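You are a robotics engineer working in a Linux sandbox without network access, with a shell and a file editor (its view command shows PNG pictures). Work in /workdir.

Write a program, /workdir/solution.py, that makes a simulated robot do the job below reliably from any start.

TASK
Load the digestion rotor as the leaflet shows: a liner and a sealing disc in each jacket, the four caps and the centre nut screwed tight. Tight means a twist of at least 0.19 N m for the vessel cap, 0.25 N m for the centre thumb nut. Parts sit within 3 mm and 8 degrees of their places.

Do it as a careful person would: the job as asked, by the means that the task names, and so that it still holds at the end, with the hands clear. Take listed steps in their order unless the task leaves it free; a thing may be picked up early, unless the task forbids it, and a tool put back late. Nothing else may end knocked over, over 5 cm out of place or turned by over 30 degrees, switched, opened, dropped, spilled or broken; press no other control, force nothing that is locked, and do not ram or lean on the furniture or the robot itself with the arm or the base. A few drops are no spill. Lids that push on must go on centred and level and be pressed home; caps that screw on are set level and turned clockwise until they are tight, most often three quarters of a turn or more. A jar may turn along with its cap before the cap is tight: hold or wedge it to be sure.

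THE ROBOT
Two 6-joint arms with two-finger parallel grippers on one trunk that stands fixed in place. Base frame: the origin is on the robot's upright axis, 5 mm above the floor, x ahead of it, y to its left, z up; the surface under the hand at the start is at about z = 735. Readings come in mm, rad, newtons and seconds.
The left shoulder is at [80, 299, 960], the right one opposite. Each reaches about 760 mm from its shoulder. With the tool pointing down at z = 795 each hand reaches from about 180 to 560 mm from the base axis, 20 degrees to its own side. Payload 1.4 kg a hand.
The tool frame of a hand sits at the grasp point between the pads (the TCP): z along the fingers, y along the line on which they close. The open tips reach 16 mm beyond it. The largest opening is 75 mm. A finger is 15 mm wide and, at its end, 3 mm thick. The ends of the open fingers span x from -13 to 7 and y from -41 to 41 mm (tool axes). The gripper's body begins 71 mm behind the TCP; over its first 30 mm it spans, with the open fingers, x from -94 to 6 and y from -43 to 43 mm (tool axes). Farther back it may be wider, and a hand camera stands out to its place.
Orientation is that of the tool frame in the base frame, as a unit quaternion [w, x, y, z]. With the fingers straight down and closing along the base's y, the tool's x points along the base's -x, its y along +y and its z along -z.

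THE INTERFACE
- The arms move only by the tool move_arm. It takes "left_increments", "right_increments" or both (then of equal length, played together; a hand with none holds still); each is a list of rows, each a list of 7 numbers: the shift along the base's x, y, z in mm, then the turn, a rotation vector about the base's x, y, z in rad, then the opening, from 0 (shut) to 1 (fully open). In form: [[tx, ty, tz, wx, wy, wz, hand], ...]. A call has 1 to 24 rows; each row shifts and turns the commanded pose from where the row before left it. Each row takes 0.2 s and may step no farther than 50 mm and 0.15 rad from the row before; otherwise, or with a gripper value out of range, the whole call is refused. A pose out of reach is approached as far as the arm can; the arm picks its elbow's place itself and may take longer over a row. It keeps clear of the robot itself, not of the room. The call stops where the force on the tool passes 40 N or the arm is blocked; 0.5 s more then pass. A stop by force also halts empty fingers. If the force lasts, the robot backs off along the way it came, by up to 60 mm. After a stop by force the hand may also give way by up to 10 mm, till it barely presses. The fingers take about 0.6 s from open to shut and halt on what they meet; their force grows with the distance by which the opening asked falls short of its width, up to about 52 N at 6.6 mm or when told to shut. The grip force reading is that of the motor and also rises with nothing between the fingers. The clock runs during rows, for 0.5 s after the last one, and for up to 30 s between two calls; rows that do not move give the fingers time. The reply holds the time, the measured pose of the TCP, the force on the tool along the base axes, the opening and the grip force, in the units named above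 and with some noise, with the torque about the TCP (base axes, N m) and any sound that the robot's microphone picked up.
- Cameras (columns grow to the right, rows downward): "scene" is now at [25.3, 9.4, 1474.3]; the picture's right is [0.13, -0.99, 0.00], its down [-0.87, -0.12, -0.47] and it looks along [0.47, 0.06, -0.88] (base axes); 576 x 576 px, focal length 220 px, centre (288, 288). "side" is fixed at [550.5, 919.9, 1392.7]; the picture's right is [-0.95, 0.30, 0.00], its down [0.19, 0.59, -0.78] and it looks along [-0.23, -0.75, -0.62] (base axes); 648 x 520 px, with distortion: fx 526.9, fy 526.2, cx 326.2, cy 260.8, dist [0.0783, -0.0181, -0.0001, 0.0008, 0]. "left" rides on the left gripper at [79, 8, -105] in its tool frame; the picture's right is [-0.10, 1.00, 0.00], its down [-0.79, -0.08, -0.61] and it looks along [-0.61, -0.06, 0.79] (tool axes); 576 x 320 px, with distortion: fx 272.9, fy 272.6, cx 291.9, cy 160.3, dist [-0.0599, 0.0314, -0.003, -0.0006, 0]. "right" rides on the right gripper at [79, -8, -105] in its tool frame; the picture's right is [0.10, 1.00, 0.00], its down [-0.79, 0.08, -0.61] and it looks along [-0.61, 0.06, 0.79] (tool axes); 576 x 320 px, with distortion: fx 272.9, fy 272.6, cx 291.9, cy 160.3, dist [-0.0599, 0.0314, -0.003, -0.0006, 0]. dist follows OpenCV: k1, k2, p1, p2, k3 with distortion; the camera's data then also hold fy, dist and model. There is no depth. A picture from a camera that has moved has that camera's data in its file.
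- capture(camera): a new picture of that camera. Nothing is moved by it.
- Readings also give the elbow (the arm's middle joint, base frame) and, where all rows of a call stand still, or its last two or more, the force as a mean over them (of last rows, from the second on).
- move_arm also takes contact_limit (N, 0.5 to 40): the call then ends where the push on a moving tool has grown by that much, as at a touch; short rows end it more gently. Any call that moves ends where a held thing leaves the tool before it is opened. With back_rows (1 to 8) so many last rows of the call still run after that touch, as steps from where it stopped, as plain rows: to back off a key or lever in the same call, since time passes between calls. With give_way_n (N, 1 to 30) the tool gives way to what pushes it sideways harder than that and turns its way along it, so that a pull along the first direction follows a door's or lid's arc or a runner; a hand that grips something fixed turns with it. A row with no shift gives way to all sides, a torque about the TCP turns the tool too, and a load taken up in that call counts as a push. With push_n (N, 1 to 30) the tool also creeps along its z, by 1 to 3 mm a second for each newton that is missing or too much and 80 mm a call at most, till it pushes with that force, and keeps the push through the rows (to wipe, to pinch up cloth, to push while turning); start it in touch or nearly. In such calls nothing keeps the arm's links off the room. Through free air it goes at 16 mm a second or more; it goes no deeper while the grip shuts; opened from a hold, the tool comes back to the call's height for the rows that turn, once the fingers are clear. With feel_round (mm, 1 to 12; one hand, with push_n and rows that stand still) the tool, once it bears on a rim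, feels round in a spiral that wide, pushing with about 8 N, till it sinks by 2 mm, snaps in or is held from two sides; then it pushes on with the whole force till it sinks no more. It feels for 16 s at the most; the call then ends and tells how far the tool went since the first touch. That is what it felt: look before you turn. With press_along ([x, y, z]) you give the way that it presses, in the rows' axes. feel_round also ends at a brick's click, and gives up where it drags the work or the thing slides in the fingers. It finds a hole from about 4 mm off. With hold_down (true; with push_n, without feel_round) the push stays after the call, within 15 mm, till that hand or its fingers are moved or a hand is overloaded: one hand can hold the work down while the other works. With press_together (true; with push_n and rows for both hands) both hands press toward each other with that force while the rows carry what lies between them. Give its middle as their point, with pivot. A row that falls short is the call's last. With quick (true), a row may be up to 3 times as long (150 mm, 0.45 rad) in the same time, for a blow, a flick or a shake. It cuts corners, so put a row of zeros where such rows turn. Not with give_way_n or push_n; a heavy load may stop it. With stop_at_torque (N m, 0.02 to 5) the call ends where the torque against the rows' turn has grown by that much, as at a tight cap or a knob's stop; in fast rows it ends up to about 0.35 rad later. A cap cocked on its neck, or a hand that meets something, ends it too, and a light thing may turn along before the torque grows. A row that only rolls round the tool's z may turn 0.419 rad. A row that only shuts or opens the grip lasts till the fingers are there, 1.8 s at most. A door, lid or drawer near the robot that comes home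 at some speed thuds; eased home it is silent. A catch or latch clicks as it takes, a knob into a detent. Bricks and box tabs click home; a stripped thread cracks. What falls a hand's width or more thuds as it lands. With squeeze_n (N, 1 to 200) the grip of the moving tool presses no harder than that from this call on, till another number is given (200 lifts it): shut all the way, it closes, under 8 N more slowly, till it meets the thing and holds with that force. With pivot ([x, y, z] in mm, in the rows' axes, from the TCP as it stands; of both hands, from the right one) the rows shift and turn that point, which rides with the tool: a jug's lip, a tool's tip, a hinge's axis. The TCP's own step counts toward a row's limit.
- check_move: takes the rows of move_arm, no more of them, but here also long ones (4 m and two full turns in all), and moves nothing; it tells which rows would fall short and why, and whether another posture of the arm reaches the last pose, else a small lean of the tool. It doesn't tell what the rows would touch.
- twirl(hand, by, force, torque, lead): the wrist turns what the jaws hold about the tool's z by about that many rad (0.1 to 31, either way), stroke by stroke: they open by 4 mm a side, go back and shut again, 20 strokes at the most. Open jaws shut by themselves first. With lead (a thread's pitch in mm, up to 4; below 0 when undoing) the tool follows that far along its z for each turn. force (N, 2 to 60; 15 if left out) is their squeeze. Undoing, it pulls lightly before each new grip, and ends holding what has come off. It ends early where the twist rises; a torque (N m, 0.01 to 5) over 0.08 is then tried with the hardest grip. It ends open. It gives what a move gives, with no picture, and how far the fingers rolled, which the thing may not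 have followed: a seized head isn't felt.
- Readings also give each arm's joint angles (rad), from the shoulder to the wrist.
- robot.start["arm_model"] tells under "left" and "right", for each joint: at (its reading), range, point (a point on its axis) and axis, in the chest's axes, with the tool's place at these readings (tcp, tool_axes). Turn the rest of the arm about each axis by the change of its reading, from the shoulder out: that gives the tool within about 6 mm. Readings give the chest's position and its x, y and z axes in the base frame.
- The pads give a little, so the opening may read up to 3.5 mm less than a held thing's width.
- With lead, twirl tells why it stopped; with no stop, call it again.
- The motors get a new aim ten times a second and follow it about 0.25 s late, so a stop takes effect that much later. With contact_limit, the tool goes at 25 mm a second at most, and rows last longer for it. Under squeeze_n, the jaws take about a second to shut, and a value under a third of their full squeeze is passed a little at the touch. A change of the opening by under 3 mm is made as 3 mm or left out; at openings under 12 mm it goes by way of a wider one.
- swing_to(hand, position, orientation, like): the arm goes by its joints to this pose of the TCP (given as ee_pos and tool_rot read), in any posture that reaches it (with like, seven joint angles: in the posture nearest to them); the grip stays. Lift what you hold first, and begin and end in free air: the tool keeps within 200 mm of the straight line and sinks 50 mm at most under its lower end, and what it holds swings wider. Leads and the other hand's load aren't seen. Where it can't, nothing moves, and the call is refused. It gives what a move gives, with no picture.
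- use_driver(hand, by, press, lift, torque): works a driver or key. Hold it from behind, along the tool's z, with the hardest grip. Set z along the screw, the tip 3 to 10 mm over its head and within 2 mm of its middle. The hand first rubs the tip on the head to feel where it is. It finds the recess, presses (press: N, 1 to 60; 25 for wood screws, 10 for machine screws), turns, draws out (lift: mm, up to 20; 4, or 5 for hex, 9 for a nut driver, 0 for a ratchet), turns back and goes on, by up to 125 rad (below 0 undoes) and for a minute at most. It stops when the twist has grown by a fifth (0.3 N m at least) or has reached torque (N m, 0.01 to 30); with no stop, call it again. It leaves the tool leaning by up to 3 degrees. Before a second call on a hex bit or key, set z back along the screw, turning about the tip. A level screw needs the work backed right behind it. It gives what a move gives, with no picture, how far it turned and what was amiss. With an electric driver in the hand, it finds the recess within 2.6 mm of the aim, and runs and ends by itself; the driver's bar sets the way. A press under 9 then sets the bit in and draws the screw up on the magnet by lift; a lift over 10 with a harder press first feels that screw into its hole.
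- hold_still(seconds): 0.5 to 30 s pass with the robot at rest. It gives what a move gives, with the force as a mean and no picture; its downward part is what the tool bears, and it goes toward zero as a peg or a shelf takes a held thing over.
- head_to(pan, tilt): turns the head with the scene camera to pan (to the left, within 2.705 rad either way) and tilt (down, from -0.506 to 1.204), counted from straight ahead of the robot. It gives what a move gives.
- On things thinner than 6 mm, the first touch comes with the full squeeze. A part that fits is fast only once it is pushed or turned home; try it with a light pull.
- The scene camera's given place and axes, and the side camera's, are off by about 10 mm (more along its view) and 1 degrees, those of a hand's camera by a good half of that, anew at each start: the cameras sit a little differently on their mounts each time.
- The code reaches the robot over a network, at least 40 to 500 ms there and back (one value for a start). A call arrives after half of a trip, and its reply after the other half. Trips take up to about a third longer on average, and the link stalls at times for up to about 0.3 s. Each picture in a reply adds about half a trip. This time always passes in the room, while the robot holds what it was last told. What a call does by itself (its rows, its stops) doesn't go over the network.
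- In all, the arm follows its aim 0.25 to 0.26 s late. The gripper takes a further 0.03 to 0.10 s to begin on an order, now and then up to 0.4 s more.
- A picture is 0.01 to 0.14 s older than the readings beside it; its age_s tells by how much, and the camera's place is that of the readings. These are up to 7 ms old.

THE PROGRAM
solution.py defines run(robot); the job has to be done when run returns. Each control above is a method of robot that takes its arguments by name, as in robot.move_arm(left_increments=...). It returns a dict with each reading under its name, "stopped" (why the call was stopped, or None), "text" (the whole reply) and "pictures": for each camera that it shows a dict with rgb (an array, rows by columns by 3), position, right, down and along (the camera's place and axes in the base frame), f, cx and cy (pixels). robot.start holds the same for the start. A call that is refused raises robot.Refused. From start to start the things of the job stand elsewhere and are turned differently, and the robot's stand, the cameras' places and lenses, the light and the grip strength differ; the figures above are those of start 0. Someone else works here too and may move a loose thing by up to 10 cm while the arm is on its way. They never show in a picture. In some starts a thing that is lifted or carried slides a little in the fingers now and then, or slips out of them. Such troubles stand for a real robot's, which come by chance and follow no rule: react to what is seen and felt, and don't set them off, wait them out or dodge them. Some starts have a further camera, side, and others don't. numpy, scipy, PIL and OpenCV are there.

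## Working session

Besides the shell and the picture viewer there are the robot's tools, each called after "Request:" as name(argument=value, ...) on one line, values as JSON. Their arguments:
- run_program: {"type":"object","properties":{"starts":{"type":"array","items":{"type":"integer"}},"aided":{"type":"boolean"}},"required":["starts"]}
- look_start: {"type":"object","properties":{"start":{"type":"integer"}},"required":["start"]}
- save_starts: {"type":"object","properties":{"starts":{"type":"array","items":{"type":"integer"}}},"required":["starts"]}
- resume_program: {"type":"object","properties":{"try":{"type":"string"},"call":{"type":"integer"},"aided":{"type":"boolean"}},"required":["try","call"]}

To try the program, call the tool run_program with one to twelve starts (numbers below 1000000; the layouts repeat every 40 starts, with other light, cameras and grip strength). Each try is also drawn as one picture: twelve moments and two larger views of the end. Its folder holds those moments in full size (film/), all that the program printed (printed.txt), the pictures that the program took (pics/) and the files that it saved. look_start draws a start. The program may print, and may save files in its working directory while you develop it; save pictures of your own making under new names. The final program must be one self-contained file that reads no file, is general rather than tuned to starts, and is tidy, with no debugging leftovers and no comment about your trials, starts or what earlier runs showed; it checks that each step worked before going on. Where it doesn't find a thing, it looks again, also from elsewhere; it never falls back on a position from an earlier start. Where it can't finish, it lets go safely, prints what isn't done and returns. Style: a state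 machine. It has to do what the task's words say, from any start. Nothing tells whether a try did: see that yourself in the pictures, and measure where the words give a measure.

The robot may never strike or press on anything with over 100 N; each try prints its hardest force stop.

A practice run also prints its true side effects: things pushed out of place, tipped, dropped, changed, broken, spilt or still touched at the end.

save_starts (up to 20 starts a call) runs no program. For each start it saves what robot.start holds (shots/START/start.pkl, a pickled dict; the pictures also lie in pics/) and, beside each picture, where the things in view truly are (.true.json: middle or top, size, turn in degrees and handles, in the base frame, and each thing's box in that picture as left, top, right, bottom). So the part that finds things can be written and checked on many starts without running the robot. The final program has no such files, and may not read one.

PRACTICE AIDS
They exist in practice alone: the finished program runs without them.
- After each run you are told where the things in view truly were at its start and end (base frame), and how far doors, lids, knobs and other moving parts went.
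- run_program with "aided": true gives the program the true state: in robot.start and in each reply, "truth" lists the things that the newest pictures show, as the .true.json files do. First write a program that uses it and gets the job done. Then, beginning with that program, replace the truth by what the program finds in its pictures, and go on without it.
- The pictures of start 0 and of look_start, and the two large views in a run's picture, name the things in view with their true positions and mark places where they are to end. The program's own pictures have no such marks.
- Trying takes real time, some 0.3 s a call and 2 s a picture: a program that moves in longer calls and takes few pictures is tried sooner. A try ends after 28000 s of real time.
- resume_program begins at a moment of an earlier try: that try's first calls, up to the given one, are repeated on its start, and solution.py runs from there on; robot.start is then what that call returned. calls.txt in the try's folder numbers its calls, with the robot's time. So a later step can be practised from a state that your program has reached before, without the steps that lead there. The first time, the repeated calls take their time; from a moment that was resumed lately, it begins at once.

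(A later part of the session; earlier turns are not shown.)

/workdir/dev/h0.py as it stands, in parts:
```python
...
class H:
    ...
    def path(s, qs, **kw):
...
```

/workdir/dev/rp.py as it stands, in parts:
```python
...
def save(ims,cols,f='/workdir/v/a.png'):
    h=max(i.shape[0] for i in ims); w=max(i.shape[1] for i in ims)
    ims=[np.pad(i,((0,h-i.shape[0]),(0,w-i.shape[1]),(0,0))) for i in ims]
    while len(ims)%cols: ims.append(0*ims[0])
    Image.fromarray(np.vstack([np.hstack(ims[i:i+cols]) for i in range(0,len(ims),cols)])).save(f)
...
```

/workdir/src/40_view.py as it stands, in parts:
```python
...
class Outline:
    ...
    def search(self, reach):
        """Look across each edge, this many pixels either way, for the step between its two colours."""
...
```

Request:
run_program(starts=[300,301,302,303,304,305,306,307,308,309,310,311])

```text
start 300: the program ran to its end; ended at 1446 s after 910 calls; force stops 0; side effects: none; picture: runs/055_start300/film.png
truly, at the start (base frame, mm): pressure jacket middle [365.0, 304.0, 783.0], turned 94.0 degrees; sample liner middle [649.0, 207.0, 779.0], turned 27.0 degrees; sealing disc middle [670.0, 315.0, 752.0], turned -82.0 degrees; pressure jacket middle [423.0, 373.0, 783.0], turned -110.0 degrees; sample liner middle [683.0, 408.0, 779.0], turned 80.0 degrees; sealing disc middle [326.0, 91.0, 752.0], turned 29.0 degrees; pressure jacket middle [465.0, 285.0, 783.0], turned -158.0 degrees; sample liner middle [350.0, 235.0, 779.0], turned -92.0 degrees; sealing disc middle [335.0, 13.0, 752.0], turned 10.0 degrees; pressure jacket middle [290.0, 326.0, 783.0], turned 65.0 degrees; sample liner middle [508.0, 488.0, 779.0], turned -146.0 degrees; sealing disc middle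 [342.0, -121.0, 752.0], turned -68.0 degrees; rotor shield middle [470.0, -213.0, 755.0], turned -94.0 degrees; vessel cap middle [287.0, -286.0, 762.0], turned -27.0 degrees; vessel cap middle [606.0, -165.0, 762.0], turned -142.0 degrees; vessel cap middle [249.0, -395.0, 762.0], turned 97.0 degrees
truly, at the end (base frame, mm): pressure jacket middle [445.0, 63.0, 799.0], turned 20.0 degrees; sample liner middle [522.0, 52.0, 813.0], turned -35.0 degrees; sealing disc middle [522.0, 52.0, 849.0], turned -150.0 degrees; pressure jacket middle [522.0, 52.0, 799.0], turned -100.0 degrees; sample liner middle [511.0, -25.0, 813.0], turned 44.0 degrees; sealing disc middle [434.0, -16.0, 849.0], turned 5.0 degrees; pressure jacket middle [512.0, -25.0, 799.0], turned 140.0 degrees; sample liner middle [445.0, 63.0, 813.0], turned -123.0 degrees; sealing disc middle [511.0, -25.0, 849.0], turned 51.0 degrees; pressure jacket middle [434.0, -15.0, 799.0], turned -40.0 degrees; sample liner middle [434.0, -15.0, 813.0], turned -149.0 degrees; rotor shield middle [479.0, 19.0, 880.0], turned -32.0 degrees; vessel cap middle [512.0, -25.0, 847.0], turned 9.0 degrees; vessel cap middle [522.0, 52.0, 847.0], turned -136.0 degrees; vessel cap middle [445.0, 63.0, 847.0], turned 170.0 degrees; vessel cap middle [434.0, -15.0, 847.0], turned 114.0 degrees
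The rotor is loaded; the caps and the nut are tight.

start 301: the program ran to its end; ended at 1426 s after 802 calls; force stops 0; side effects: none; picture: runs/055_start301/film.png
truly, at the start (base frame, mm): pressure jacket middle [302.0, 213.0, 772.0], turned -86.0 degrees; sample liner middle [375.0, 240.0, 768.0], turned 13.0 degrees; sealing disc middle [183.0, -153.0, 741.0], turned 47.0 degrees; pressure jacket middle [534.0, 404.0, 772.0], turned 2.0 degrees; sample liner middle [372.0, 146.0, 768.0], turned 170.0 degrees; sealing disc middle [242.0, 35.0, 741.0], turned -72.0 degrees; pressure jacket middle [268.0, 141.0, 772.0], turned 48.0 degrees; sample liner middle [563.0, 28.0, 768.0], turned -147.0 degrees; sealing disc middle [516.0, -115.0, 741.0], turned -2.0 degrees; pressure jacket middle [276.0, 308.0, 772.0], turned -169.0 degrees; sample liner middle [289.0, 421.0, 768.0], turned 96.0 degrees; sealing disc middle [243.0, 224.0, 741.0], turned -100.0 degrees; rotor shield middle [405.0, -220.0, 744.0], turned -90.0 degrees; vessel cap middle [562.0, -350.0, 751.0], turned 14.0 degrees; vessel cap middle [261.0, -235.0, 751.0], turned 65.0 degrees; vessel cap middle [551.0, -208.0, 751.0], turned 170.0 degrees
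truly, at the end (base frame, mm): pressure jacket middle [430.0, 25.0, 788.0], turned -31.0 degrees; sample liner middle [432.0, -52.0, 802.0], turned -10.0 degrees; sealing disc middle [432.0, -52.0, 838.0], turned 2.0 degrees; pressure jacket middle [353.0, 23.0, 788.0], turned -30.0 degrees; sample liner middle [353.0, 23.0, 802.0], turned 154.0 degrees; sealing disc middle [353.0, 23.0, 838.0], turned -28.0 degrees; pressure jacket middle [355.0, -55.0, 788.0], turned 29.0 degrees; sample liner middle [355.0, -55.0, 802.0], turned -106.0 degrees; sealing disc middle [355.0, -55.0, 838.0], turned 11.0 degrees; pressure jacket middle [432.0, -52.0, 788.0], turned 150.0 degrees; sample liner middle [430.0, 25.0, 802.0], turned 59.0 degrees; sealing disc middle [431.0, 25.0, 838.0], turned -129.0 degrees; rotor shield middle [392.0, -15.0, 868.0], turned -105.0 degrees; vessel cap middle [432.0, -52.0, 836.0], turned 11.0 degrees; vessel cap middle [353.0, 23.0, 836.0], turned -175.0 degrees; vessel cap middle [430.0, 25.0, 836.0], turned -169.0 degrees
The rotor is loaded; the caps and the nut are tight.

start 302: the program ran to its end; ended at 1278 s after 824 calls; force stops 0; side effects: none; picture: runs/055_start302/film.png
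truly, at the start (base frame, mm): pressure jacket middle [335.0, 69.0, 773.0], turned 105.0 degrees; sample liner middle [387.0, 225.0, 769.0], turned 132.0 degrees; sealing disc middle [447.0, 101.0, 742.0], turned -37.0 degrees; pressure jacket middle [450.0, 199.0, 773.0], turned -43.0 degrees; sample liner middle [631.0, -54.0, 769.0], turned -97.0 degrees; sealing disc middle [367.0, 125.0, 742.0], turned 1.0 degrees; pressure jacket middle [637.0, 135.0, 773.0], turned 139.0 degrees; sample liner middle [468.0, 291.0, 769.0], turned -46.0 degrees; sealing disc middle [313.0, -20.0, 742.0], turned -39.0 degrees; pressure jacket middle [482.0, 429.0, 773.0], turned 79.0 degrees; sample liner middle [306.0, 193.0, 769.0], turned 80.0 degrees; sealing disc middle [217.0, -294.0, 742.0], turned 43.0 degrees; rotor shield middle [476.0, -286.0, 745.0], turned 74.0 degrees; vessel cap middle [244.0, -472.0, 752.0], turned -112.0 degrees; vessel cap middle [275.0, -239.0, 752.0], turned -3.0 degrees; vessel cap middle [582.0, -112.0, 752.0], turned 56.0 degrees
truly, at the end (base frame, mm): pressure jacket middle [418.0, 2.0, 789.0], turned 73.0 degrees; sample liner middle [398.0, -74.0, 803.0], turned 159.0 degrees; sealing disc middle [474.0, -93.0, 839.0], turned -98.0 degrees; pressure jacket middle [494.0, -18.0, 789.0], turned -47.0 degrees; sample liner middle [474.0, -93.0, 803.0], turned -45.0 degrees; sealing disc middle [398.0, -74.0, 839.0], turned -23.0 degrees; pressure jacket middle [473.0, -94.0, 789.0], turned 14.0 degrees; sample liner middle [418.0, 2.0, 803.0], turned -90.0 degrees; sealing disc middle [493.0, -19.0, 839.0], turned -55.0 degrees; pressure jacket middle [398.0, -74.0, 789.0], turned 73.0 degrees; sealing disc middle [417.0, 2.0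, 839.0], turned -155.0 degrees; rotor shield middle [446.0, -46.0, 870.0], turned 141.0 degrees; vessel cap middle [418.0, 2.0, 837.0], turned 36.0 degrees; vessel cap middle [473.0, -94.0, 837.0], turned 30.0 degrees; vessel cap middle [398.0, -74.0, 837.0], turned 72.0 degrees; vessel cap middle [494.0, -18.0, 837.0], turned 97.0 degrees
The rotor is loaded; the caps and the nut are tight.

start 303: the program ran to its end; ended at 1457 s after 977 calls; force stops 0; side effects: none; picture: runs/055_start303/film.png
truly, at the start (base frame, mm): pressure jacket middle [441.0, 579.0, 787.0], turned -104.0 degrees; sample liner middle [478.0, 329.0, 783.0], turned 19.0 degrees; sealing disc middle [306.0, 258.0, 756.0], turned -80.0 degrees; pressure jacket middle [650.0, 573.0, 787.0], turned 172.0 degrees; sample liner middle [657.0, 388.0, 783.0], turned 115.0 degrees; sealing disc middle [320.0, 139.0, 756.0], turned -129.0 degrees; pressure jacket middle [445.0, 496.0, 787.0], turned -107.0 degrees; sample liner middle [298.0, 319.0, 783.0], turned 168.0 degrees; sealing disc middle [514.0, 392.0, 756.0], turned 146.0 degrees; pressure jacket middle [552.0, 642.0, 787.0], turned 5.0 degrees; sample liner middle [511.0, 560.0, 783.0], turned 57.0 degrees; sealing disc middle [647.0, 264.0, 756.0], turned 171.0 degrees; rotor shield middle [502.0, -57.0, 759.0], turned -94.0 degrees; vessel cap middle [537.0, -213.0, 766.0], turned -83.0 degrees; vessel cap middle [609.0, -289.0, 766.0], turned -31.0 degrees; vessel cap middle [661.0, -53.0, 766.0], turned 157.0 degrees
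truly, at the end (base frame, mm): pressure jacket middle [492.0, 199.0, 803.0], turned 151.0 degrees; sample liner middle [496.0, 121.0, 817.0], turned 50.0 degrees; sealing disc middle [570.0, 202.0, 853.0], turned -13.0 degrees; pressure jacket middle [574.0, 125.0, 803.0], turned 91.0 degrees; sample liner middle [574.0, 124.0, 817.0], turned 80.0 degrees; sealing disc middle [492.0, 199.0, 853.0], turned -136.0 degrees; pressure jacket middle [496.0, 121.0, 803.0], turned -90.0 degrees; sample liner middle [570.0, 202.0, 817.0], turned -179.0 degrees; sealing disc middle [574.0, 124.0, 853.0], turned 103.0 degrees; pressure jacket middle [570.0, 203.0, 803.0], turned -29.0 degrees; sample liner middle [492.0, 199.0, 817.0], turned -16.0 degrees; sealing disc middle [496.0, 121.0, 853.0], turned -145.0 degrees; rotor shield middle [533.0, 163.0, 883.0], turned -57.0 degrees; vessel cap middle [574.0, 125.0, 851.0], turned -84.0 degrees; vessel cap middle [496.0, 121.0, 851.0], turned 3.0 degrees; vessel cap middle [570.0, 203.0, 851.0], turned -140.0 degrees
The rotor is loaded; the caps and the nut are tight.

start 304: the program ran to its end; ended at 1655 s after 856 calls; force stops 0; side effects: none; picture: runs/055_start304/film.png
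truly, at the start (base frame, mm): pressure jacket middle [288.0, 11.0, 785.0], turned -75.0 degrees; sample liner middle [572.0, 424.0, 781.0], turned 4.0 degrees; sealing disc middle [252.0, 278.0, 754.0], turned -6.0 degrees; pressure jacket middle [362.0, 288.0, 785.0], turned -26.0 degrees; sample liner middle [299.0, 187.0, 781.0], turned 24.0 degrees; sealing disc middle [592.0, 84.0, 754.0], turned 162.0 degrees; pressure jacket middle [232.0, 173.0, 785.0], turned -162.0 degrees; sample liner middle [417.0, 354.0, 781.0], turned 11.0 degrees; sealing disc middle [284.0, -70.0, 754.0], turned -70.0 degrees; pressure jacket middle [428.0, 181.0, 785.0], turned -155.0 degrees; sample liner middle [580.0, -10.0, 781.0], turned -109.0 degrees; sealing disc middle [211.0, -254.0, 754.0], turned -144.0 degrees; rotor shield middle [426.0, -204.0, 757.0], turned -6.0 degrees; vessel cap middle [417.0, -465.0, 764.0], turned 163.0 degrees; vessel cap middle [661.0, -227.0, 764.0], turned 33.0 degrees; vessel cap middle [652.0, -90.0, 764.0], turned -129.0 degrees
truly, at the end (base frame, mm): pressure jacket middle [390.0, 64.0, 801.0], turned -97.0 degrees; sample liner middle [460.0, -21.0, 815.0], turned -26.0 degrees; sealing disc middle [460.0, -21.0, 851.0], turned 42.0 degrees; pressure jacket middle [467.0, 57.0, 801.0], turned 23.0 degrees; sample liner middle [383.0, -14.0, 815.0], turned -1.0 degrees; sealing disc middle [389.0, 64.0, 851.0], turned 145.0 degrees; pressure jacket middle [382.0, -13.0, 801.0], turned 142.0 degrees; sample liner middle [389.0, 64.0, 815.0], turned -41.0 degrees; sealing disc middle [383.0, -14.0, 851.0], turned -88.0 degrees; pressure jacket middle [460.0, -21.0, 801.0], turned -157.0 degrees; sample liner middle [467.0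, 57.0, 815.0], turned -119.0 degrees; sealing disc middle [467.0, 57.0, 851.0], turned -29.0 degrees; rotor shield middle [424.0, 22.0, 882.0], turned 63.0 degrees; vessel cap middle [467.0, 57.0, 849.0], turned -109.0 degrees; vessel cap middle [390.0, 64.0, 849.0], turned 16.0 degrees; vessel cap middle [460.0, -21.0, 849.0], turned -51.0 degrees
A move did not go through: stopped in row 6 (right hand): the held thing left the tool; the commanded pose is now the measured one
The rotor is loaded; the caps and the nut are tight.

start 305: the program ran to its end; ended at 1407 s after 914 calls; force stops 0; side effects: none; picture: runs/055_start305/film.png
truly, at the start (base frame, mm): pressure jacket middle [473.0, 180.0, 786.0], turned -5.0 degrees; sample liner middle [592.0, 500.0, 782.0], turned -147.0 degrees; sealing disc middle [384.0, 336.0, 755.0], turned -148.0 degrees; pressure jacket middle [522.0, 251.0, 786.0], turned 118.0 degrees; sample liner middle [537.0, 342.0, 782.0], turned 24.0 degrees; sealing disc middle [697.0, 221.0, 755.0], turned 162.0 degrees; pressure jacket middle [401.0, 231.0, 786.0], turned 116.0 degrees; sample liner middle [665.0, 88.0, 782.0], turned 9.0 degrees; sealing disc middle [352.0, 173.0, 755.0], turned 176.0 degrees; pressure jacket middle [491.0, 474.0, 786.0], turned 15.0 degrees; sample liner middle [365.0, -11.0, 782.0], turned -51.0 degrees; sealing disc middle [281.0, -205.0, 755.0], turned -52.0 degrees; rotor shield middle [507.0, -160.0, 758.0], turned -100.0 degrees; vessel cap middle [349.0, -130.0, 765.0], turned -44.0 degrees; vessel cap middle [684.0, -143.0, 765.0], turned -164.0 degrees; vessel cap middle [429.0, -285.0, 765.0], turned -148.0 degrees
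truly, at the end (base frame, mm): pressure jacket middle [489.0, 86.0, 802.0], turned -42.0 degrees; sample liner middle [566.0, 72.0, 816.0], turned 130.0 degrees; sealing disc middle [490.0, 86.0, 852.0], turned 146.0 degrees; pressure jacket middle [566.0, 72.0, 802.0], turned 77.0 degrees; sample liner middle [476.0, 8.0, 816.0], turned 26.0 degrees; sealing disc middle [565.0, 72.0, 852.0], turned 89.0 degrees; pressure jacket middle [553.0, -5.0, 802.0], turned 139.0 degrees; sample liner middle [553.0, -4.0, 816.0], turned -20.0 degrees; sealing disc middle [476.0, 8.0, 852.0], turned 149.0 degrees; pressure jacket middle [476.0, 9.0, 802.0], turned 18.0 degrees; sample liner middle [490.0, 86.0, 816.0], turned -68.0 degrees; sealing disc middle [554.0, -4.0, 852.0], turned -84.0 degrees; rotor shield middle [522.0, 40.0, 883.0], turned -41.0 degrees; vessel cap middle [489.0, 86.0, 850.0], turned -14.0 degrees; vessel cap middle [566.0, 72.0, 850.0], turned -158.0 degrees; vessel cap middle [476.0, 9.0, 850.0], turned -106.0 degrees
The rotor is loaded; the caps and the nut are tight.

start 306: the program ran to its end; ended at 1589 s after 893 calls; force stops 0; side effects: none; picture: runs/055_start306/film.png
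truly, at the start (base frame, mm): pressure jacket middle [273.0, 366.0, 778.0], turned -81.0 degrees; sample liner middle [291.0, 445.0, 774.0], turned 47.0 degrees; sealing disc middle [360.0, 387.0, 747.0], turned -3.0 degrees; pressure jacket middle [578.0, 540.0, 778.0], turned -113.0 degrees; sample liner middle [615.0, 254.0, 774.0], turned -20.0 degrees; sealing disc middle [306.0, 280.0, 747.0], turned 99.0 degrees; pressure jacket middle [397.0, 326.0, 778.0], turned -13.0 degrees; sample liner middle [490.0, 236.0, 774.0], turned 100.0 degrees; sealing disc middle [628.0, 113.0, 747.0], turned -24.0 degrees; pressure jacket middle [615.0, 401.0, 778.0], turned 128.0 degrees; sample liner middle [264.0, 219.0, 774.0], turned 118.0 degrees; sealing disc middle [350.0, 209.0, 747.0], turned 100.0 degrees; rotor shield middle [482.0, -97.0, 750.0], turned -93.0 degrees; vessel cap middle [330.0, -1.0, 757.0], turned -107.0 degrees; vessel cap middle [300.0, -127.0, 757.0], turned 170.0 degrees; vessel cap middle [686.0, -18.0, 757.0], turned 67.0 degrees
truly, at the end (base frame, mm): pressure jacket middle [517.0, 57.0, 794.0], turned -151.0 degrees; sample liner middle [439.0, 135.0, 808.0], turned -48.0 degrees; sealing disc middle [517.0, 57.0, 844.0], turned -57.0 degrees; pressure jacket middle [517.0, 135.0, 794.0], turned 89.0 degrees; sample liner middle [439.0, 57.0, 808.0], turned 17.0 degrees; sealing disc middle [517.0, 135.0, 844.0], turned 127.0 degrees; pressure jacket middle [439.0, 135.0, 794.0], turned -32.0 degrees; sample liner middle [517.0, 57.0, 808.0], turned 75.0 degrees; sealing disc middle [439.0, 57.0, 844.0], turned 34.0 degrees; pressure jacket middle [439.0, 57.0, 794.0], turned 148.0 degrees; sample liner middle [517.0, 135.0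, 808.0], turned 128.0 degrees; rotor shield middle [479.0, 95.0, 874.0], turned -48.0 degrees; vessel cap middle [439.0, 135.0, 842.0], turned -79.0 degrees; vessel cap middle [517.0, 135.0, 842.0], turned 62.0 degrees; vessel cap middle [517.0, 57.0, 842.0], turned 112.0 degrees; vessel cap middle [439.0, 57.0, 842.0], turned -138.0 degrees
A move did not go through: stopped in row 4 (left hand): the held thing left the tool; the commanded pose is now the measured one
A move did not go through: stopped in row 1 (left hand): the held thing left the tool; the commanded pose is now the measured one
A move did not go through: stopped in row 5 (left hand): the held thing left the tool; the commanded pose is now the measured one
A move did not go through: stopped in row 5 (left hand): the held thing left the tool; the commanded pose is now the measured one
The rotor is loaded; the caps and the nut are tight.

start 307: the program ran to its end; ended at 1283 s after 797 calls; force stops 0; side effects: none; picture: runs/055_start307/film.png
truly, at the start (base frame, mm): pressure jacket middle [440.0, 419.0, 772.0], turned -94.0 degrees; sample liner middle [414.0, 302.0, 768.0], turned -93.0 degrees; sealing disc middle [245.0, -73.0, 741.0], turned -134.0 degrees; pressure jacket middle [365.0, 204.0, 772.0], turned -140.0 degrees; sample liner middle [294.0, 356.0, 768.0], turned 174.0 degrees; sealing disc middle [390.0, 137.0, 741.0], turned 155.0 degrees; pressure jacket middle [202.0, 248.0, 772.0], turned -94.0 degrees; sample liner middle [570.0, -14.0, 768.0], turned 154.0 degrees; sealing disc middle [259.0, 266.0, 741.0], turned -96.0 degrees; pressure jacket middle [347.0, 292.0, 772.0], turned -91.0 degrees; sample liner middle [567.0, 197.0, 768.0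], turned -14.0 degrees; sealing disc middle [217.0, -179.0, 741.0], turned 170.0 degrees; rotor shield middle [615.0, -183.0, 744.0], turned 177.0 degrees; vessel cap middle [451.0, -323.0, 751.0], turned 145.0 degrees; vessel cap middle [319.0, -281.0, 751.0], turned -92.0 degrees; vessel cap middle [552.0, -353.0, 751.0], turned 147.0 degrees
truly, at the end (base frame, mm): pressure jacket middle [466.0, -33.0, 788.0], turned -153.0 degrees; sample liner middle [390.0, 46.0, 802.0], turned -129.0 degrees; sealing disc middle [390.0, 46.0, 838.0], turned -92.0 degrees; pressure jacket middle [467.0, 46.0, 788.0], turned -92.0 degrees; sample liner middle [466.0, -32.0, 802.0], turned 88.0 degrees; sealing disc middle [466.0, -32.0, 838.0], turned 141.0 degrees; pressure jacket middle [388.0, -32.0, 788.0], turned 88.0 degrees; sample liner middle [467.0, 46.0, 802.0], turned 99.0 degrees; sealing disc middle [467.0, 46.0, 838.0], turned -25.0 degrees; pressure jacket middle [390.0, 46.0, 788.0], turned -152.0 degrees; sample liner middle [389.0, -32.0, 802.0], turned 7.0 degrees; sealing disc middle [388.0, -32.0, 838.0], turned 93.0 degrees; rotor shield middle [429.0, 7.0, 869.0], turned 170.0 degrees; vessel cap middle [466.0, -33.0, 836.0], turned 152.0 degrees; vessel cap middle [390.0, 46.0, 836.0], turned 3.0 degrees; vessel cap middle [388.0, -32.0, 836.0], turned -162.0 degrees
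The rotor is loaded; the caps and the nut are tight.

start 308: the program ran to its end; ended at 1578 s after 937 calls; force stops 0; side effects: none; picture: runs/055_start308/film.png
truly, at the start (base frame, mm): pressure jacket middle [351.0, -86.0, 780.0], turned 57.0 degrees; sample liner middle [331.0, 192.0, 776.0], turned -61.0 degrees; sealing disc middle [264.0, 200.0, 749.0], turned -120.0 degrees; pressure jacket middle [371.0, 38.0, 780.0], turned 142.0 degrees; sample liner middle [519.0, 469.0, 776.0], turned 53.0 degrees; sealing disc middle [652.0, -69.0, 749.0], turned -26.0 degrees; pressure jacket middle [649.0, 136.0, 780.0], turned 5.0 degrees; sample liner middle [402.0, 295.0, 776.0], turned 142.0 degrees; sealing disc middle [496.0, 202.0, 749.0], turned 102.0 degrees; pressure jacket middle [630.0, 3.0, 780.0], turned -8.0 degrees; sample liner middle [661.0, 345.0, 776.0], turned 114.0 degrees; sealing disc middle [382.0, -249.0, 749.0], turned -121.0 degrees; rotor shield middle [614.0, -220.0, 752.0], turned -95.0 degrees; vessel cap middle [430.0, -477.0, 759.0], turned -173.0 degrees; vessel cap middle [550.0, -434.0, 759.0], turned 153.0 degrees; vessel cap middle [337.0, -381.0, 759.0], turned 140.0 degrees
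truly, at the end (base frame, mm): pressure jacket middle [462.0, -68.0, 796.0], turned 84.0 degrees; sample liner middle [466.0, 10.0, 810.0], turned -87.0 degrees; sealing disc middle [539.0, -72.0, 846.0], turned 91.0 degrees; pressure jacket middle [467.0, 10.0, 796.0], turned 144.0 degrees; sample liner middle [545.0, 5.0, 810.0], turned -25.0 degrees; sealing disc middle [545.0, 5.0, 846.0], turned -51.0 degrees; pressure jacket middle [539.0, -73.0, 796.0], turned -94.0 degrees; sample liner middle [461.0, -68.0, 810.0], turned 144.0 degrees; sealing disc middle [466.0, 10.0, 846.0], turned 63.0 degrees; pressure jacket middle [544.0, 6.0, 796.0], turned -35.0 degrees; sample liner middle [539.0, -73.0, 810.0], turned 76.0 degrees; sealing disc middle [461.0, -68.0, 846.0], turned -93.0 degrees; rotor shield middle [503.0, -30.0, 876.0], turned -103.0 degrees; vessel cap middle [467.0, 10.0, 844.0], turned -161.0 degrees; vessel cap middle [462.0, -68.0, 844.0], turned -165.0 degrees; vessel cap middle [539.0, -73.0, 844.0], turned 154.0 degrees
The rotor is loaded; the caps and the nut are tight.

start 309: the program ran to its end; ended at 1303 s after 788 calls; force stops 0; side effects: none; picture: runs/055_start309/film.png
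truly, at the start (base frame, mm): pressure jacket middle [318.0, 310.0, 779.0], turned -108.0 degrees; sample liner middle [521.0, 485.0, 775.0], turned 45.0 degrees; sealing disc middle [369.0, 201.0, 748.0], turned -165.0 degrees; pressure jacket middle [284.0, 1.0, 779.0], turned 173.0 degrees; sample liner middle [260.0, 191.0, 775.0], turned -96.0 degrees; sealing disc middle [238.0, 397.0, 748.0], turned 97.0 degrees; pressure jacket middle [337.0, 389.0, 779.0], turned -33.0 degrees; sample liner middle [288.0, 97.0, 775.0], turned -160.0 degrees; sealing disc middle [430.0, -124.0, 748.0], turned -91.0 degrees; pressure jacket middle [325.0, 499.0, 779.0], turned -103.0 degrees; sample liner middle [500.0, -67.0, 775.0], turned -9.0 degrees; sealing disc middle [342.0, -247.0, 748.0], turned -69.0 degrees; rotor shield middle [709.0, -113.0, 751.0], turned 101.0 degrees; vessel cap middle [481.0, -414.0, 758.0], turned 64.0 degrees; vessel cap middle [349.0, -172.0, 758.0], turned 131.0 degrees; vessel cap middle [586.0, -445.0, 758.0], turned -104.0 degrees
truly, at the end (base frame, mm): pressure jacket middle [404.0, 14.0, 795.0], turned 155.0 degrees; sample liner middle [393.0, 92.0, 809.0], turned -3.0 degrees; sealing disc middle [393.0, 92.0, 845.0], turned 177.0 degrees; pressure jacket middle [481.0, 24.0, 795.0], turned -145.0 degrees; sample liner middle [471.0, 102.0, 809.0], turned -57.0 degrees; sealing disc middle [481.0, 24.0, 845.0], turned -12.0 degrees; pressure jacket middle [471.0, 102.0, 795.0], turned -24.0 degrees; sample liner middle [481.0, 24.0, 809.0], turned -150.0 degrees; sealing disc middle [403.0, 14.0, 845.0], turned -63.0 degrees; pressure jacket middle [394.0, 92.0, 795.0], turned -145.0 degrees; sample liner middle [403.0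, 14.0, 809.0], turned 7.0 degrees; sealing disc middle [472.0, 102.0, 845.0], turned -75.0 degrees; rotor shield middle [437.0, 59.0, 875.0], turned 94.0 degrees; vessel cap middle [404.0, 14.0, 843.0], turned 122.0 degrees; vessel cap middle [394.0, 92.0, 843.0], turned 158.0 degrees; vessel cap middle [481.0, 24.0, 843.0], turned -43.0 degrees
The rotor is loaded; the caps and the nut are tight.

start 310: the program ran to its end; ended at 1381 s after 743 calls; force stops 0; side effects: none; picture: runs/055_start310/film.png
truly, at the start (base frame, mm): pressure jacket middle [251.0, 281.0, 785.0], turned -173.0 degrees; sample liner middle [348.0, 279.0, 781.0], turned 63.0 degrees; sealing disc middle [282.0, 39.0, 754.0], turned 18.0 degrees; pressure jacket middle [247.0, 398.0, 785.0], turned -165.0 degrees; sample liner middle [414.0, 378.0, 781.0], turned 124.0 degrees; sealing disc middle [485.0, -3.0, 754.0], turned -122.0 degrees; pressure jacket middle [345.0, 616.0, 785.0], turned -64.0 degrees; sample liner middle [435.0, 311.0, 781.0], turned 42.0 degrees; sealing disc middle [316.0, 350.0, 754.0], turned -108.0 degrees; pressure jacket middle [410.0, 464.0, 785.0], turned -43.0 degrees; sample liner middle [595.0, 268.0, 781.0], turned 1.0 degrees; sealing disc middle [377.0, -153.0, 754.0], turned 166.0 degrees; rotor shield middle [653.0, -24.0, 757.0], turned -69.0 degrees; vessel cap middle [416.0, -347.0, 764.0], turned -23.0 degrees; vessel cap middle [289.0, -132.0, 764.0], turned -104.0 degrees; vessel cap middle [390.0, -61.0, 764.0], turned -147.0 degrees
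truly, at the end (base frame, mm): pressure jacket middle [411.0, 105.0, 801.0], turned 28.0 degrees; sample liner middle [489.0, 183.0, 815.0], turned 89.0 degrees; sealing disc middle [489.0, 104.0, 851.0], turned 49.0 degrees; pressure jacket middle [489.0, 183.0, 801.0], turned -152.0 degrees; sample liner middle [411.0, 183.0, 815.0], turned 69.0 degrees; sealing disc middle [489.0, 183.0, 851.0], turned -84.0 degrees; pressure jacket middle [489.0, 105.0, 801.0], turned -152.0 degrees; sample liner middle [489.0, 104.0, 815.0], turned 5.0 degrees; sealing disc middle [411.0, 104.0, 851.0], turned -134.0 degrees; pressure jacket middle [411.0, 183.0, 801.0], turned -92.0 degrees; sample liner middle [411.0, 105.0, 815.0], turned 22.0 degrees; sealing disc middle [411.0, 183.0, 851.0], turned 179.0 degrees; rotor shield middle [450.0, 144.0, 882.0], turned -12.0 degrees; vessel cap middle [411.0, 105.0, 850.0], turned 47.0 degrees; vessel cap middle [489.0, 105.0, 849.0], turned -69.0 degrees; vessel cap middle [411.0, 183.0, 850.0], turned -118.0 degrees
The rotor is loaded; the caps and the nut are tight.

start 311: the program ran to its end; ended at 1635 s after 799 calls; force stops 0; side effects: none; picture: runs/055_start311/film.png
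truly, at the start (base frame, mm): pressure jacket middle [340.0, 593.0, 782.0], turned 144.0 degrees; sample liner middle [376.0, 436.0, 778.0], turned 4.0 degrees; sealing disc middle [580.0, 293.0, 751.0], turned -124.0 degrees; pressure jacket middle [270.0, 256.0, 782.0], turned 1.0 degrees; sample liner middle [441.0, 305.0, 778.0], turned -88.0 degrees; sealing disc middle [325.0, 481.0, 751.0], turned 30.0 degrees; pressure jacket middle [238.0, 439.0, 782.0], turned 15.0 degrees; sample liner middle [305.0, 192.0, 778.0], turned -144.0 degrees; sealing disc middle [668.0, 66.0, 751.0], turned 109.0 degrees; pressure jacket middle [559.0, 433.0, 782.0], turned 129.0 degrees; sample liner middle [534.0, 547.0, 778.0], turned 159.0 degrees; sealing disc middle [305.0, 91.0, 751.0], turned -82.0 degrees; rotor shield middle [571.0, -47.0, 754.0], turned -82.0 degrees; vessel cap middle [367.0, -191.0, 761.0], turned -107.0 degrees; vessel cap middle [619.0, -327.0, 761.0], turned 41.0 degrees; vessel cap middle [552.0, -224.0, 761.0], turned -151.0 degrees
truly, at the end (base frame, mm): pressure jacket middle [432.0, 185.0, 798.0], turned 41.0 degrees; sample liner middle [508.0, 203.0, 812.0], turned 134.0 degrees; sealing disc middle [433.0, 185.0, 848.0], turned -144.0 degrees; pressure jacket middle [508.0, 203.0, 798.0], turned 40.0 degrees; sample liner middle [526.0, 126.0, 812.0], turned -106.0 degrees; sealing disc middle [507.0, 203.0, 848.0], turned -48.0 degrees; pressure jacket middle [526.0, 127.0, 798.0], turned -18.0 degrees; sample liner middle [433.0, 185.0, 812.0], turned -133.0 degrees; sealing disc middle [450.0, 110.0, 848.0], turned 112.0 degrees; pressure jacket middle [450.0, 109.0, 798.0], turned 162.0 degrees; sample liner middle [450.0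, 109.0, 812.0], turned -166.0 degrees; sealing disc middle [526.0, 126.0, 848.0], turned -45.0 degrees; rotor shield middle [479.0, 155.0, 878.0], turned -45.0 degrees; vessel cap middle [432.0, 185.0, 846.0], turned -55.0 degrees; vessel cap middle [508.0, 203.0, 846.0], turned 151.0 degrees; vessel cap middle [450.0, 109.0, 846.0], turned -108.0 degrees
A move did not go through: stopped in row 1 (left hand): the held thing left the tool; the commanded pose is now the measured one
A move did not go through: stopped in row 1 (left hand): the held thing left the tool; the commanded pose is now the measured one
The rotor is loaded; the caps and the nut are tight.
```

```bash
cd /workdir && md5sum solution.py dev/sol.py && wc -l solution.py && ls runs | tail -15 && ls runs/055_start306 && cat runs/055_start306/printed.txt | tail -30
```

```text
b9a24045af28fa41f979d84c64f9f8a2  solution.py
b9a24045af28fa41f979d84c64f9f8a2  dev/sol.py
2457 solution.py
054_start2072
054_start251
054_start27
055_start300
055_start301
055_start302
055_start303
055_start304
055_start305
055_start306
055_start307
055_start308
055_start309
055_start310
055_start311
calls.txt
film
film.png
pics
printed.txt
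solution.py
A move did not go through: stopped in row 4 (left hand): the held thing left the tool; the commanded pose is now the measured one
A move did not go through: stopped in row 1 (left hand): the held thing left the tool; the commanded pose is now the measured one
A move did not go through: stopped in row 5 (left hand): the held thing left the tool; the commanded pose is now the measured one
A move did not go through: stopped in row 5 (left hand): the held thing left the tool; the commanded pose is now the measured one
The rotor is loaded; the caps and the nut are tight.
```

View /workdir/runs/055_start306/film.png

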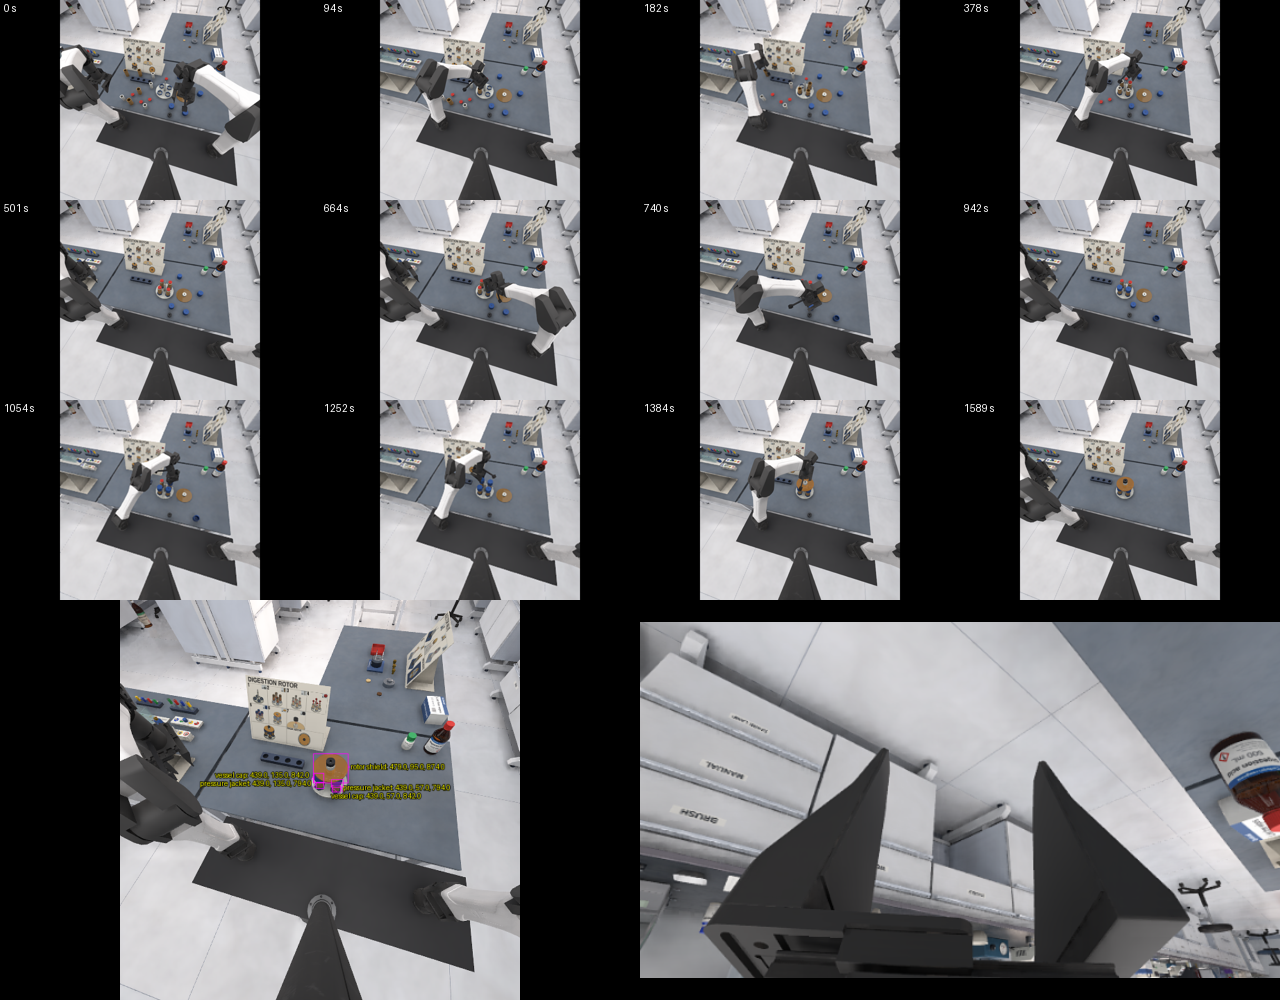

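```bash
cd /workdir && ls runs/055_start306/film && ls runs/055_start306/pics | tail -8 && for s in $(seq 300 311); do echo "== $s"; cmp runs/055_start$s/solution.py solution.py; cat runs/055_start$s/printed.txt | cut -c1-160; done; tail -15 runs/055_start306/calls.txt | cut -c1-260
```

```text
00_0s.png
01_94s.png
02_182s.png
03_378s.png
04_501s.png
05_664s.png
06_740s.png
07_942s.png
08_1054s.png
09_1252s.png
10_1384s.png
11_1589s.png
928_left.json
928_left.png
934_left.json
934_left.png
939_left.json
939_left.png
940_scene.json
940_scene.png
== 300
The rotor is loaded; the caps and the nut are tight.
== 301
The rotor is loaded; the caps and the nut are tight.
== 302
The rotor is loaded; the caps and the nut are tight.
== 303
The rotor is loaded; the caps and the nut are tight.
== 304
A move did not go through: stopped in row 6 (right hand): the held thing left the tool; the commanded pose is now the measured one
The rotor is loaded; the caps and the nut are tight.
== 305
The rotor is loaded; the caps and the nut are tight.
== 306
A move did not go through: stopped in row 4 (left hand): the held thing left the tool; the commanded pose is now the measured one
A move did not go through: stopped in row 1 (left hand): the held thing left the tool; the commanded pose is now the measured one
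A move did not go through: stopped in row 5 (left hand): the held thing left the tool; the commanded pose is now the measured one
A move did not go through: stopped in row 5 (left hand): the held thing left the tool; the commanded pose is now the measured one
The rotor is loaded; the caps and the nut are tight.
== 307
The rotor is loaded; the caps and the nut are tight.
== 308
The rotor is loaded; the caps and the nut are tight.
== 309
The rotor is loaded; the caps and the nut are tight.
== 310
The rotor is loaded; the caps and the nut are tight.
== 311
A move did not go through: stopped in row 1 (left hand): the held thing left the tool; the commanded pose is now the measured one
A move did not go through: stopped in row 1 (left hand): the held thing left the tool; the commanded pose is now the measured one
The rotor is loaded; the caps and the nut are tight.
879 1558.4 s move_arm
880 1558.6 s capture
881 1560.7 s move_arm
882 1568.7 s move_arm
883 1573.5 s move_arm
884 1574.8 s move_arm
885 1576.5 s move_arm
886 1576.7 s capture
887 1578.8 s move_arm
888 1580.3 s move_arm
889 1581.6 s move_arm
890 1583.2 s move_arm
891 1583.4 s capture
892 1584.0 s capture
893 1589.0 s move_arm
```

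```bash
cd /workdir && cat > /tmp/mont.py <<'E'
import glob, re, os
from PIL import Image, ImageDraw
tiles=[]
for s in range(300,312):
    fs=[f for f in glob.glob(f'runs/055_start{s}/pics/*.png') if re.search(r'_(left|right)\.png$',f)]
    fs.sort(key=lambda f:int(os.path.basename(f).split('_')[0]))
    im=Image.open(fs[-1]).convert('RGB').resize((480,267))
    ImageDraw.Draw(im).text((4,4),f'{s} {os.path.basename(fs[-1])}',fill=(255,255,0))
    tiles.append(im)
M=Image.new('RGB',(480*3,267*4))
for i,t in enumerate(tiles): M.paste(t,(480*(i%3),267*(i//3)))
M.save('/tmp/end_views_055.png')
E
python3 /tmp/mont.py
```

```text
(no output)
```

View /tmp/end_views_055.png

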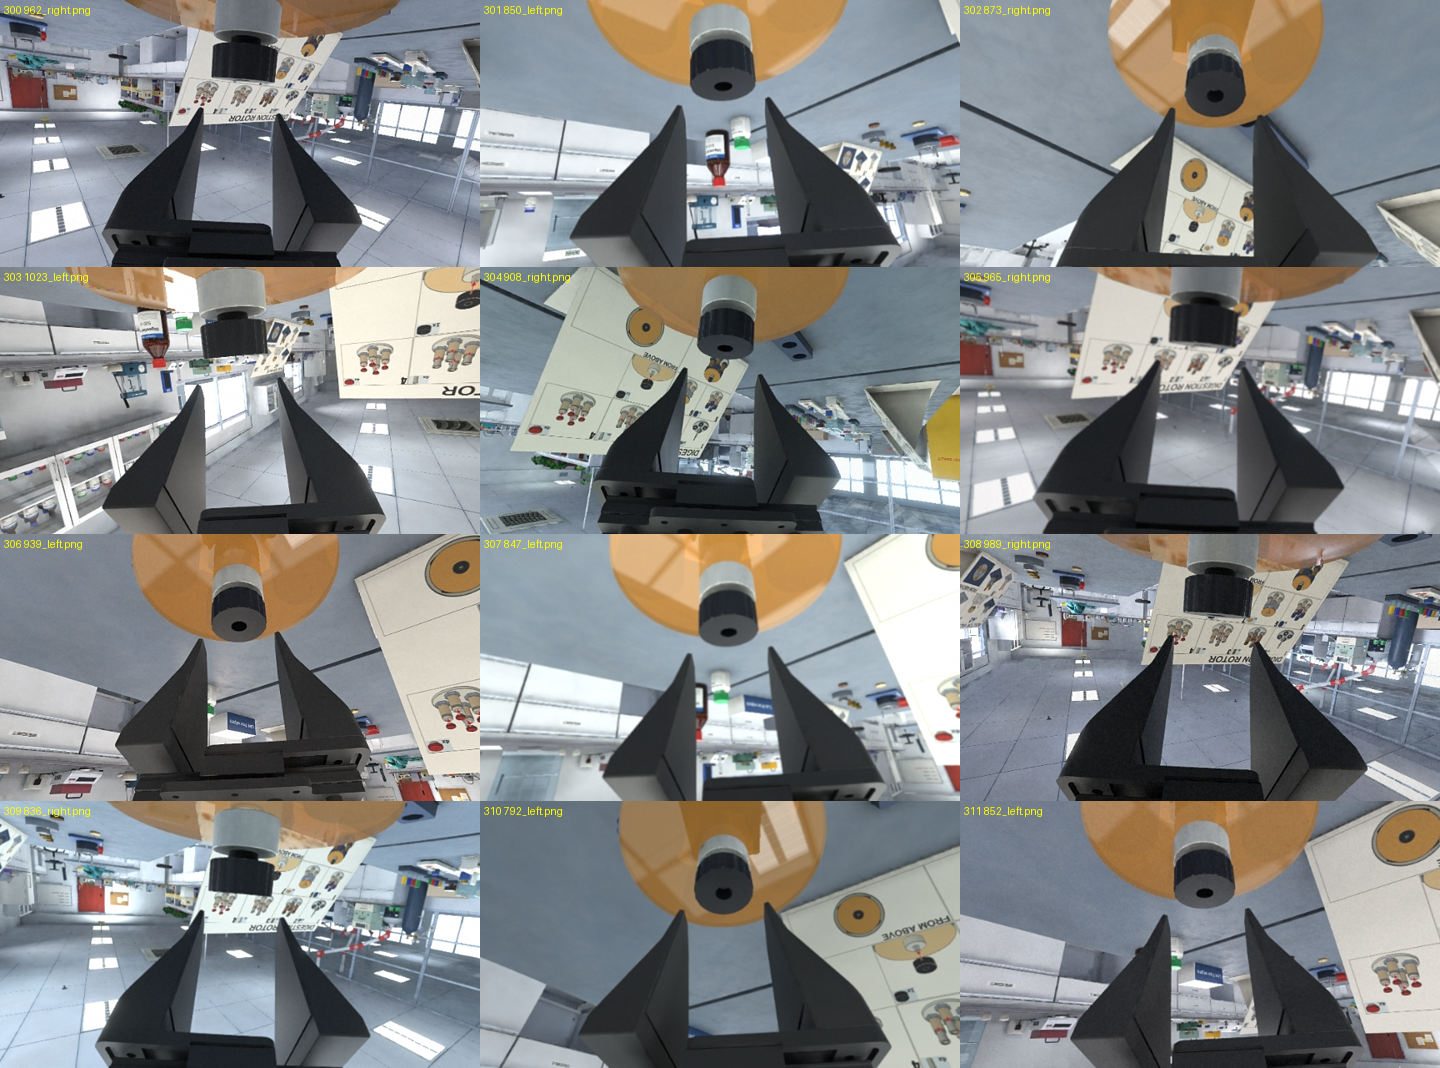

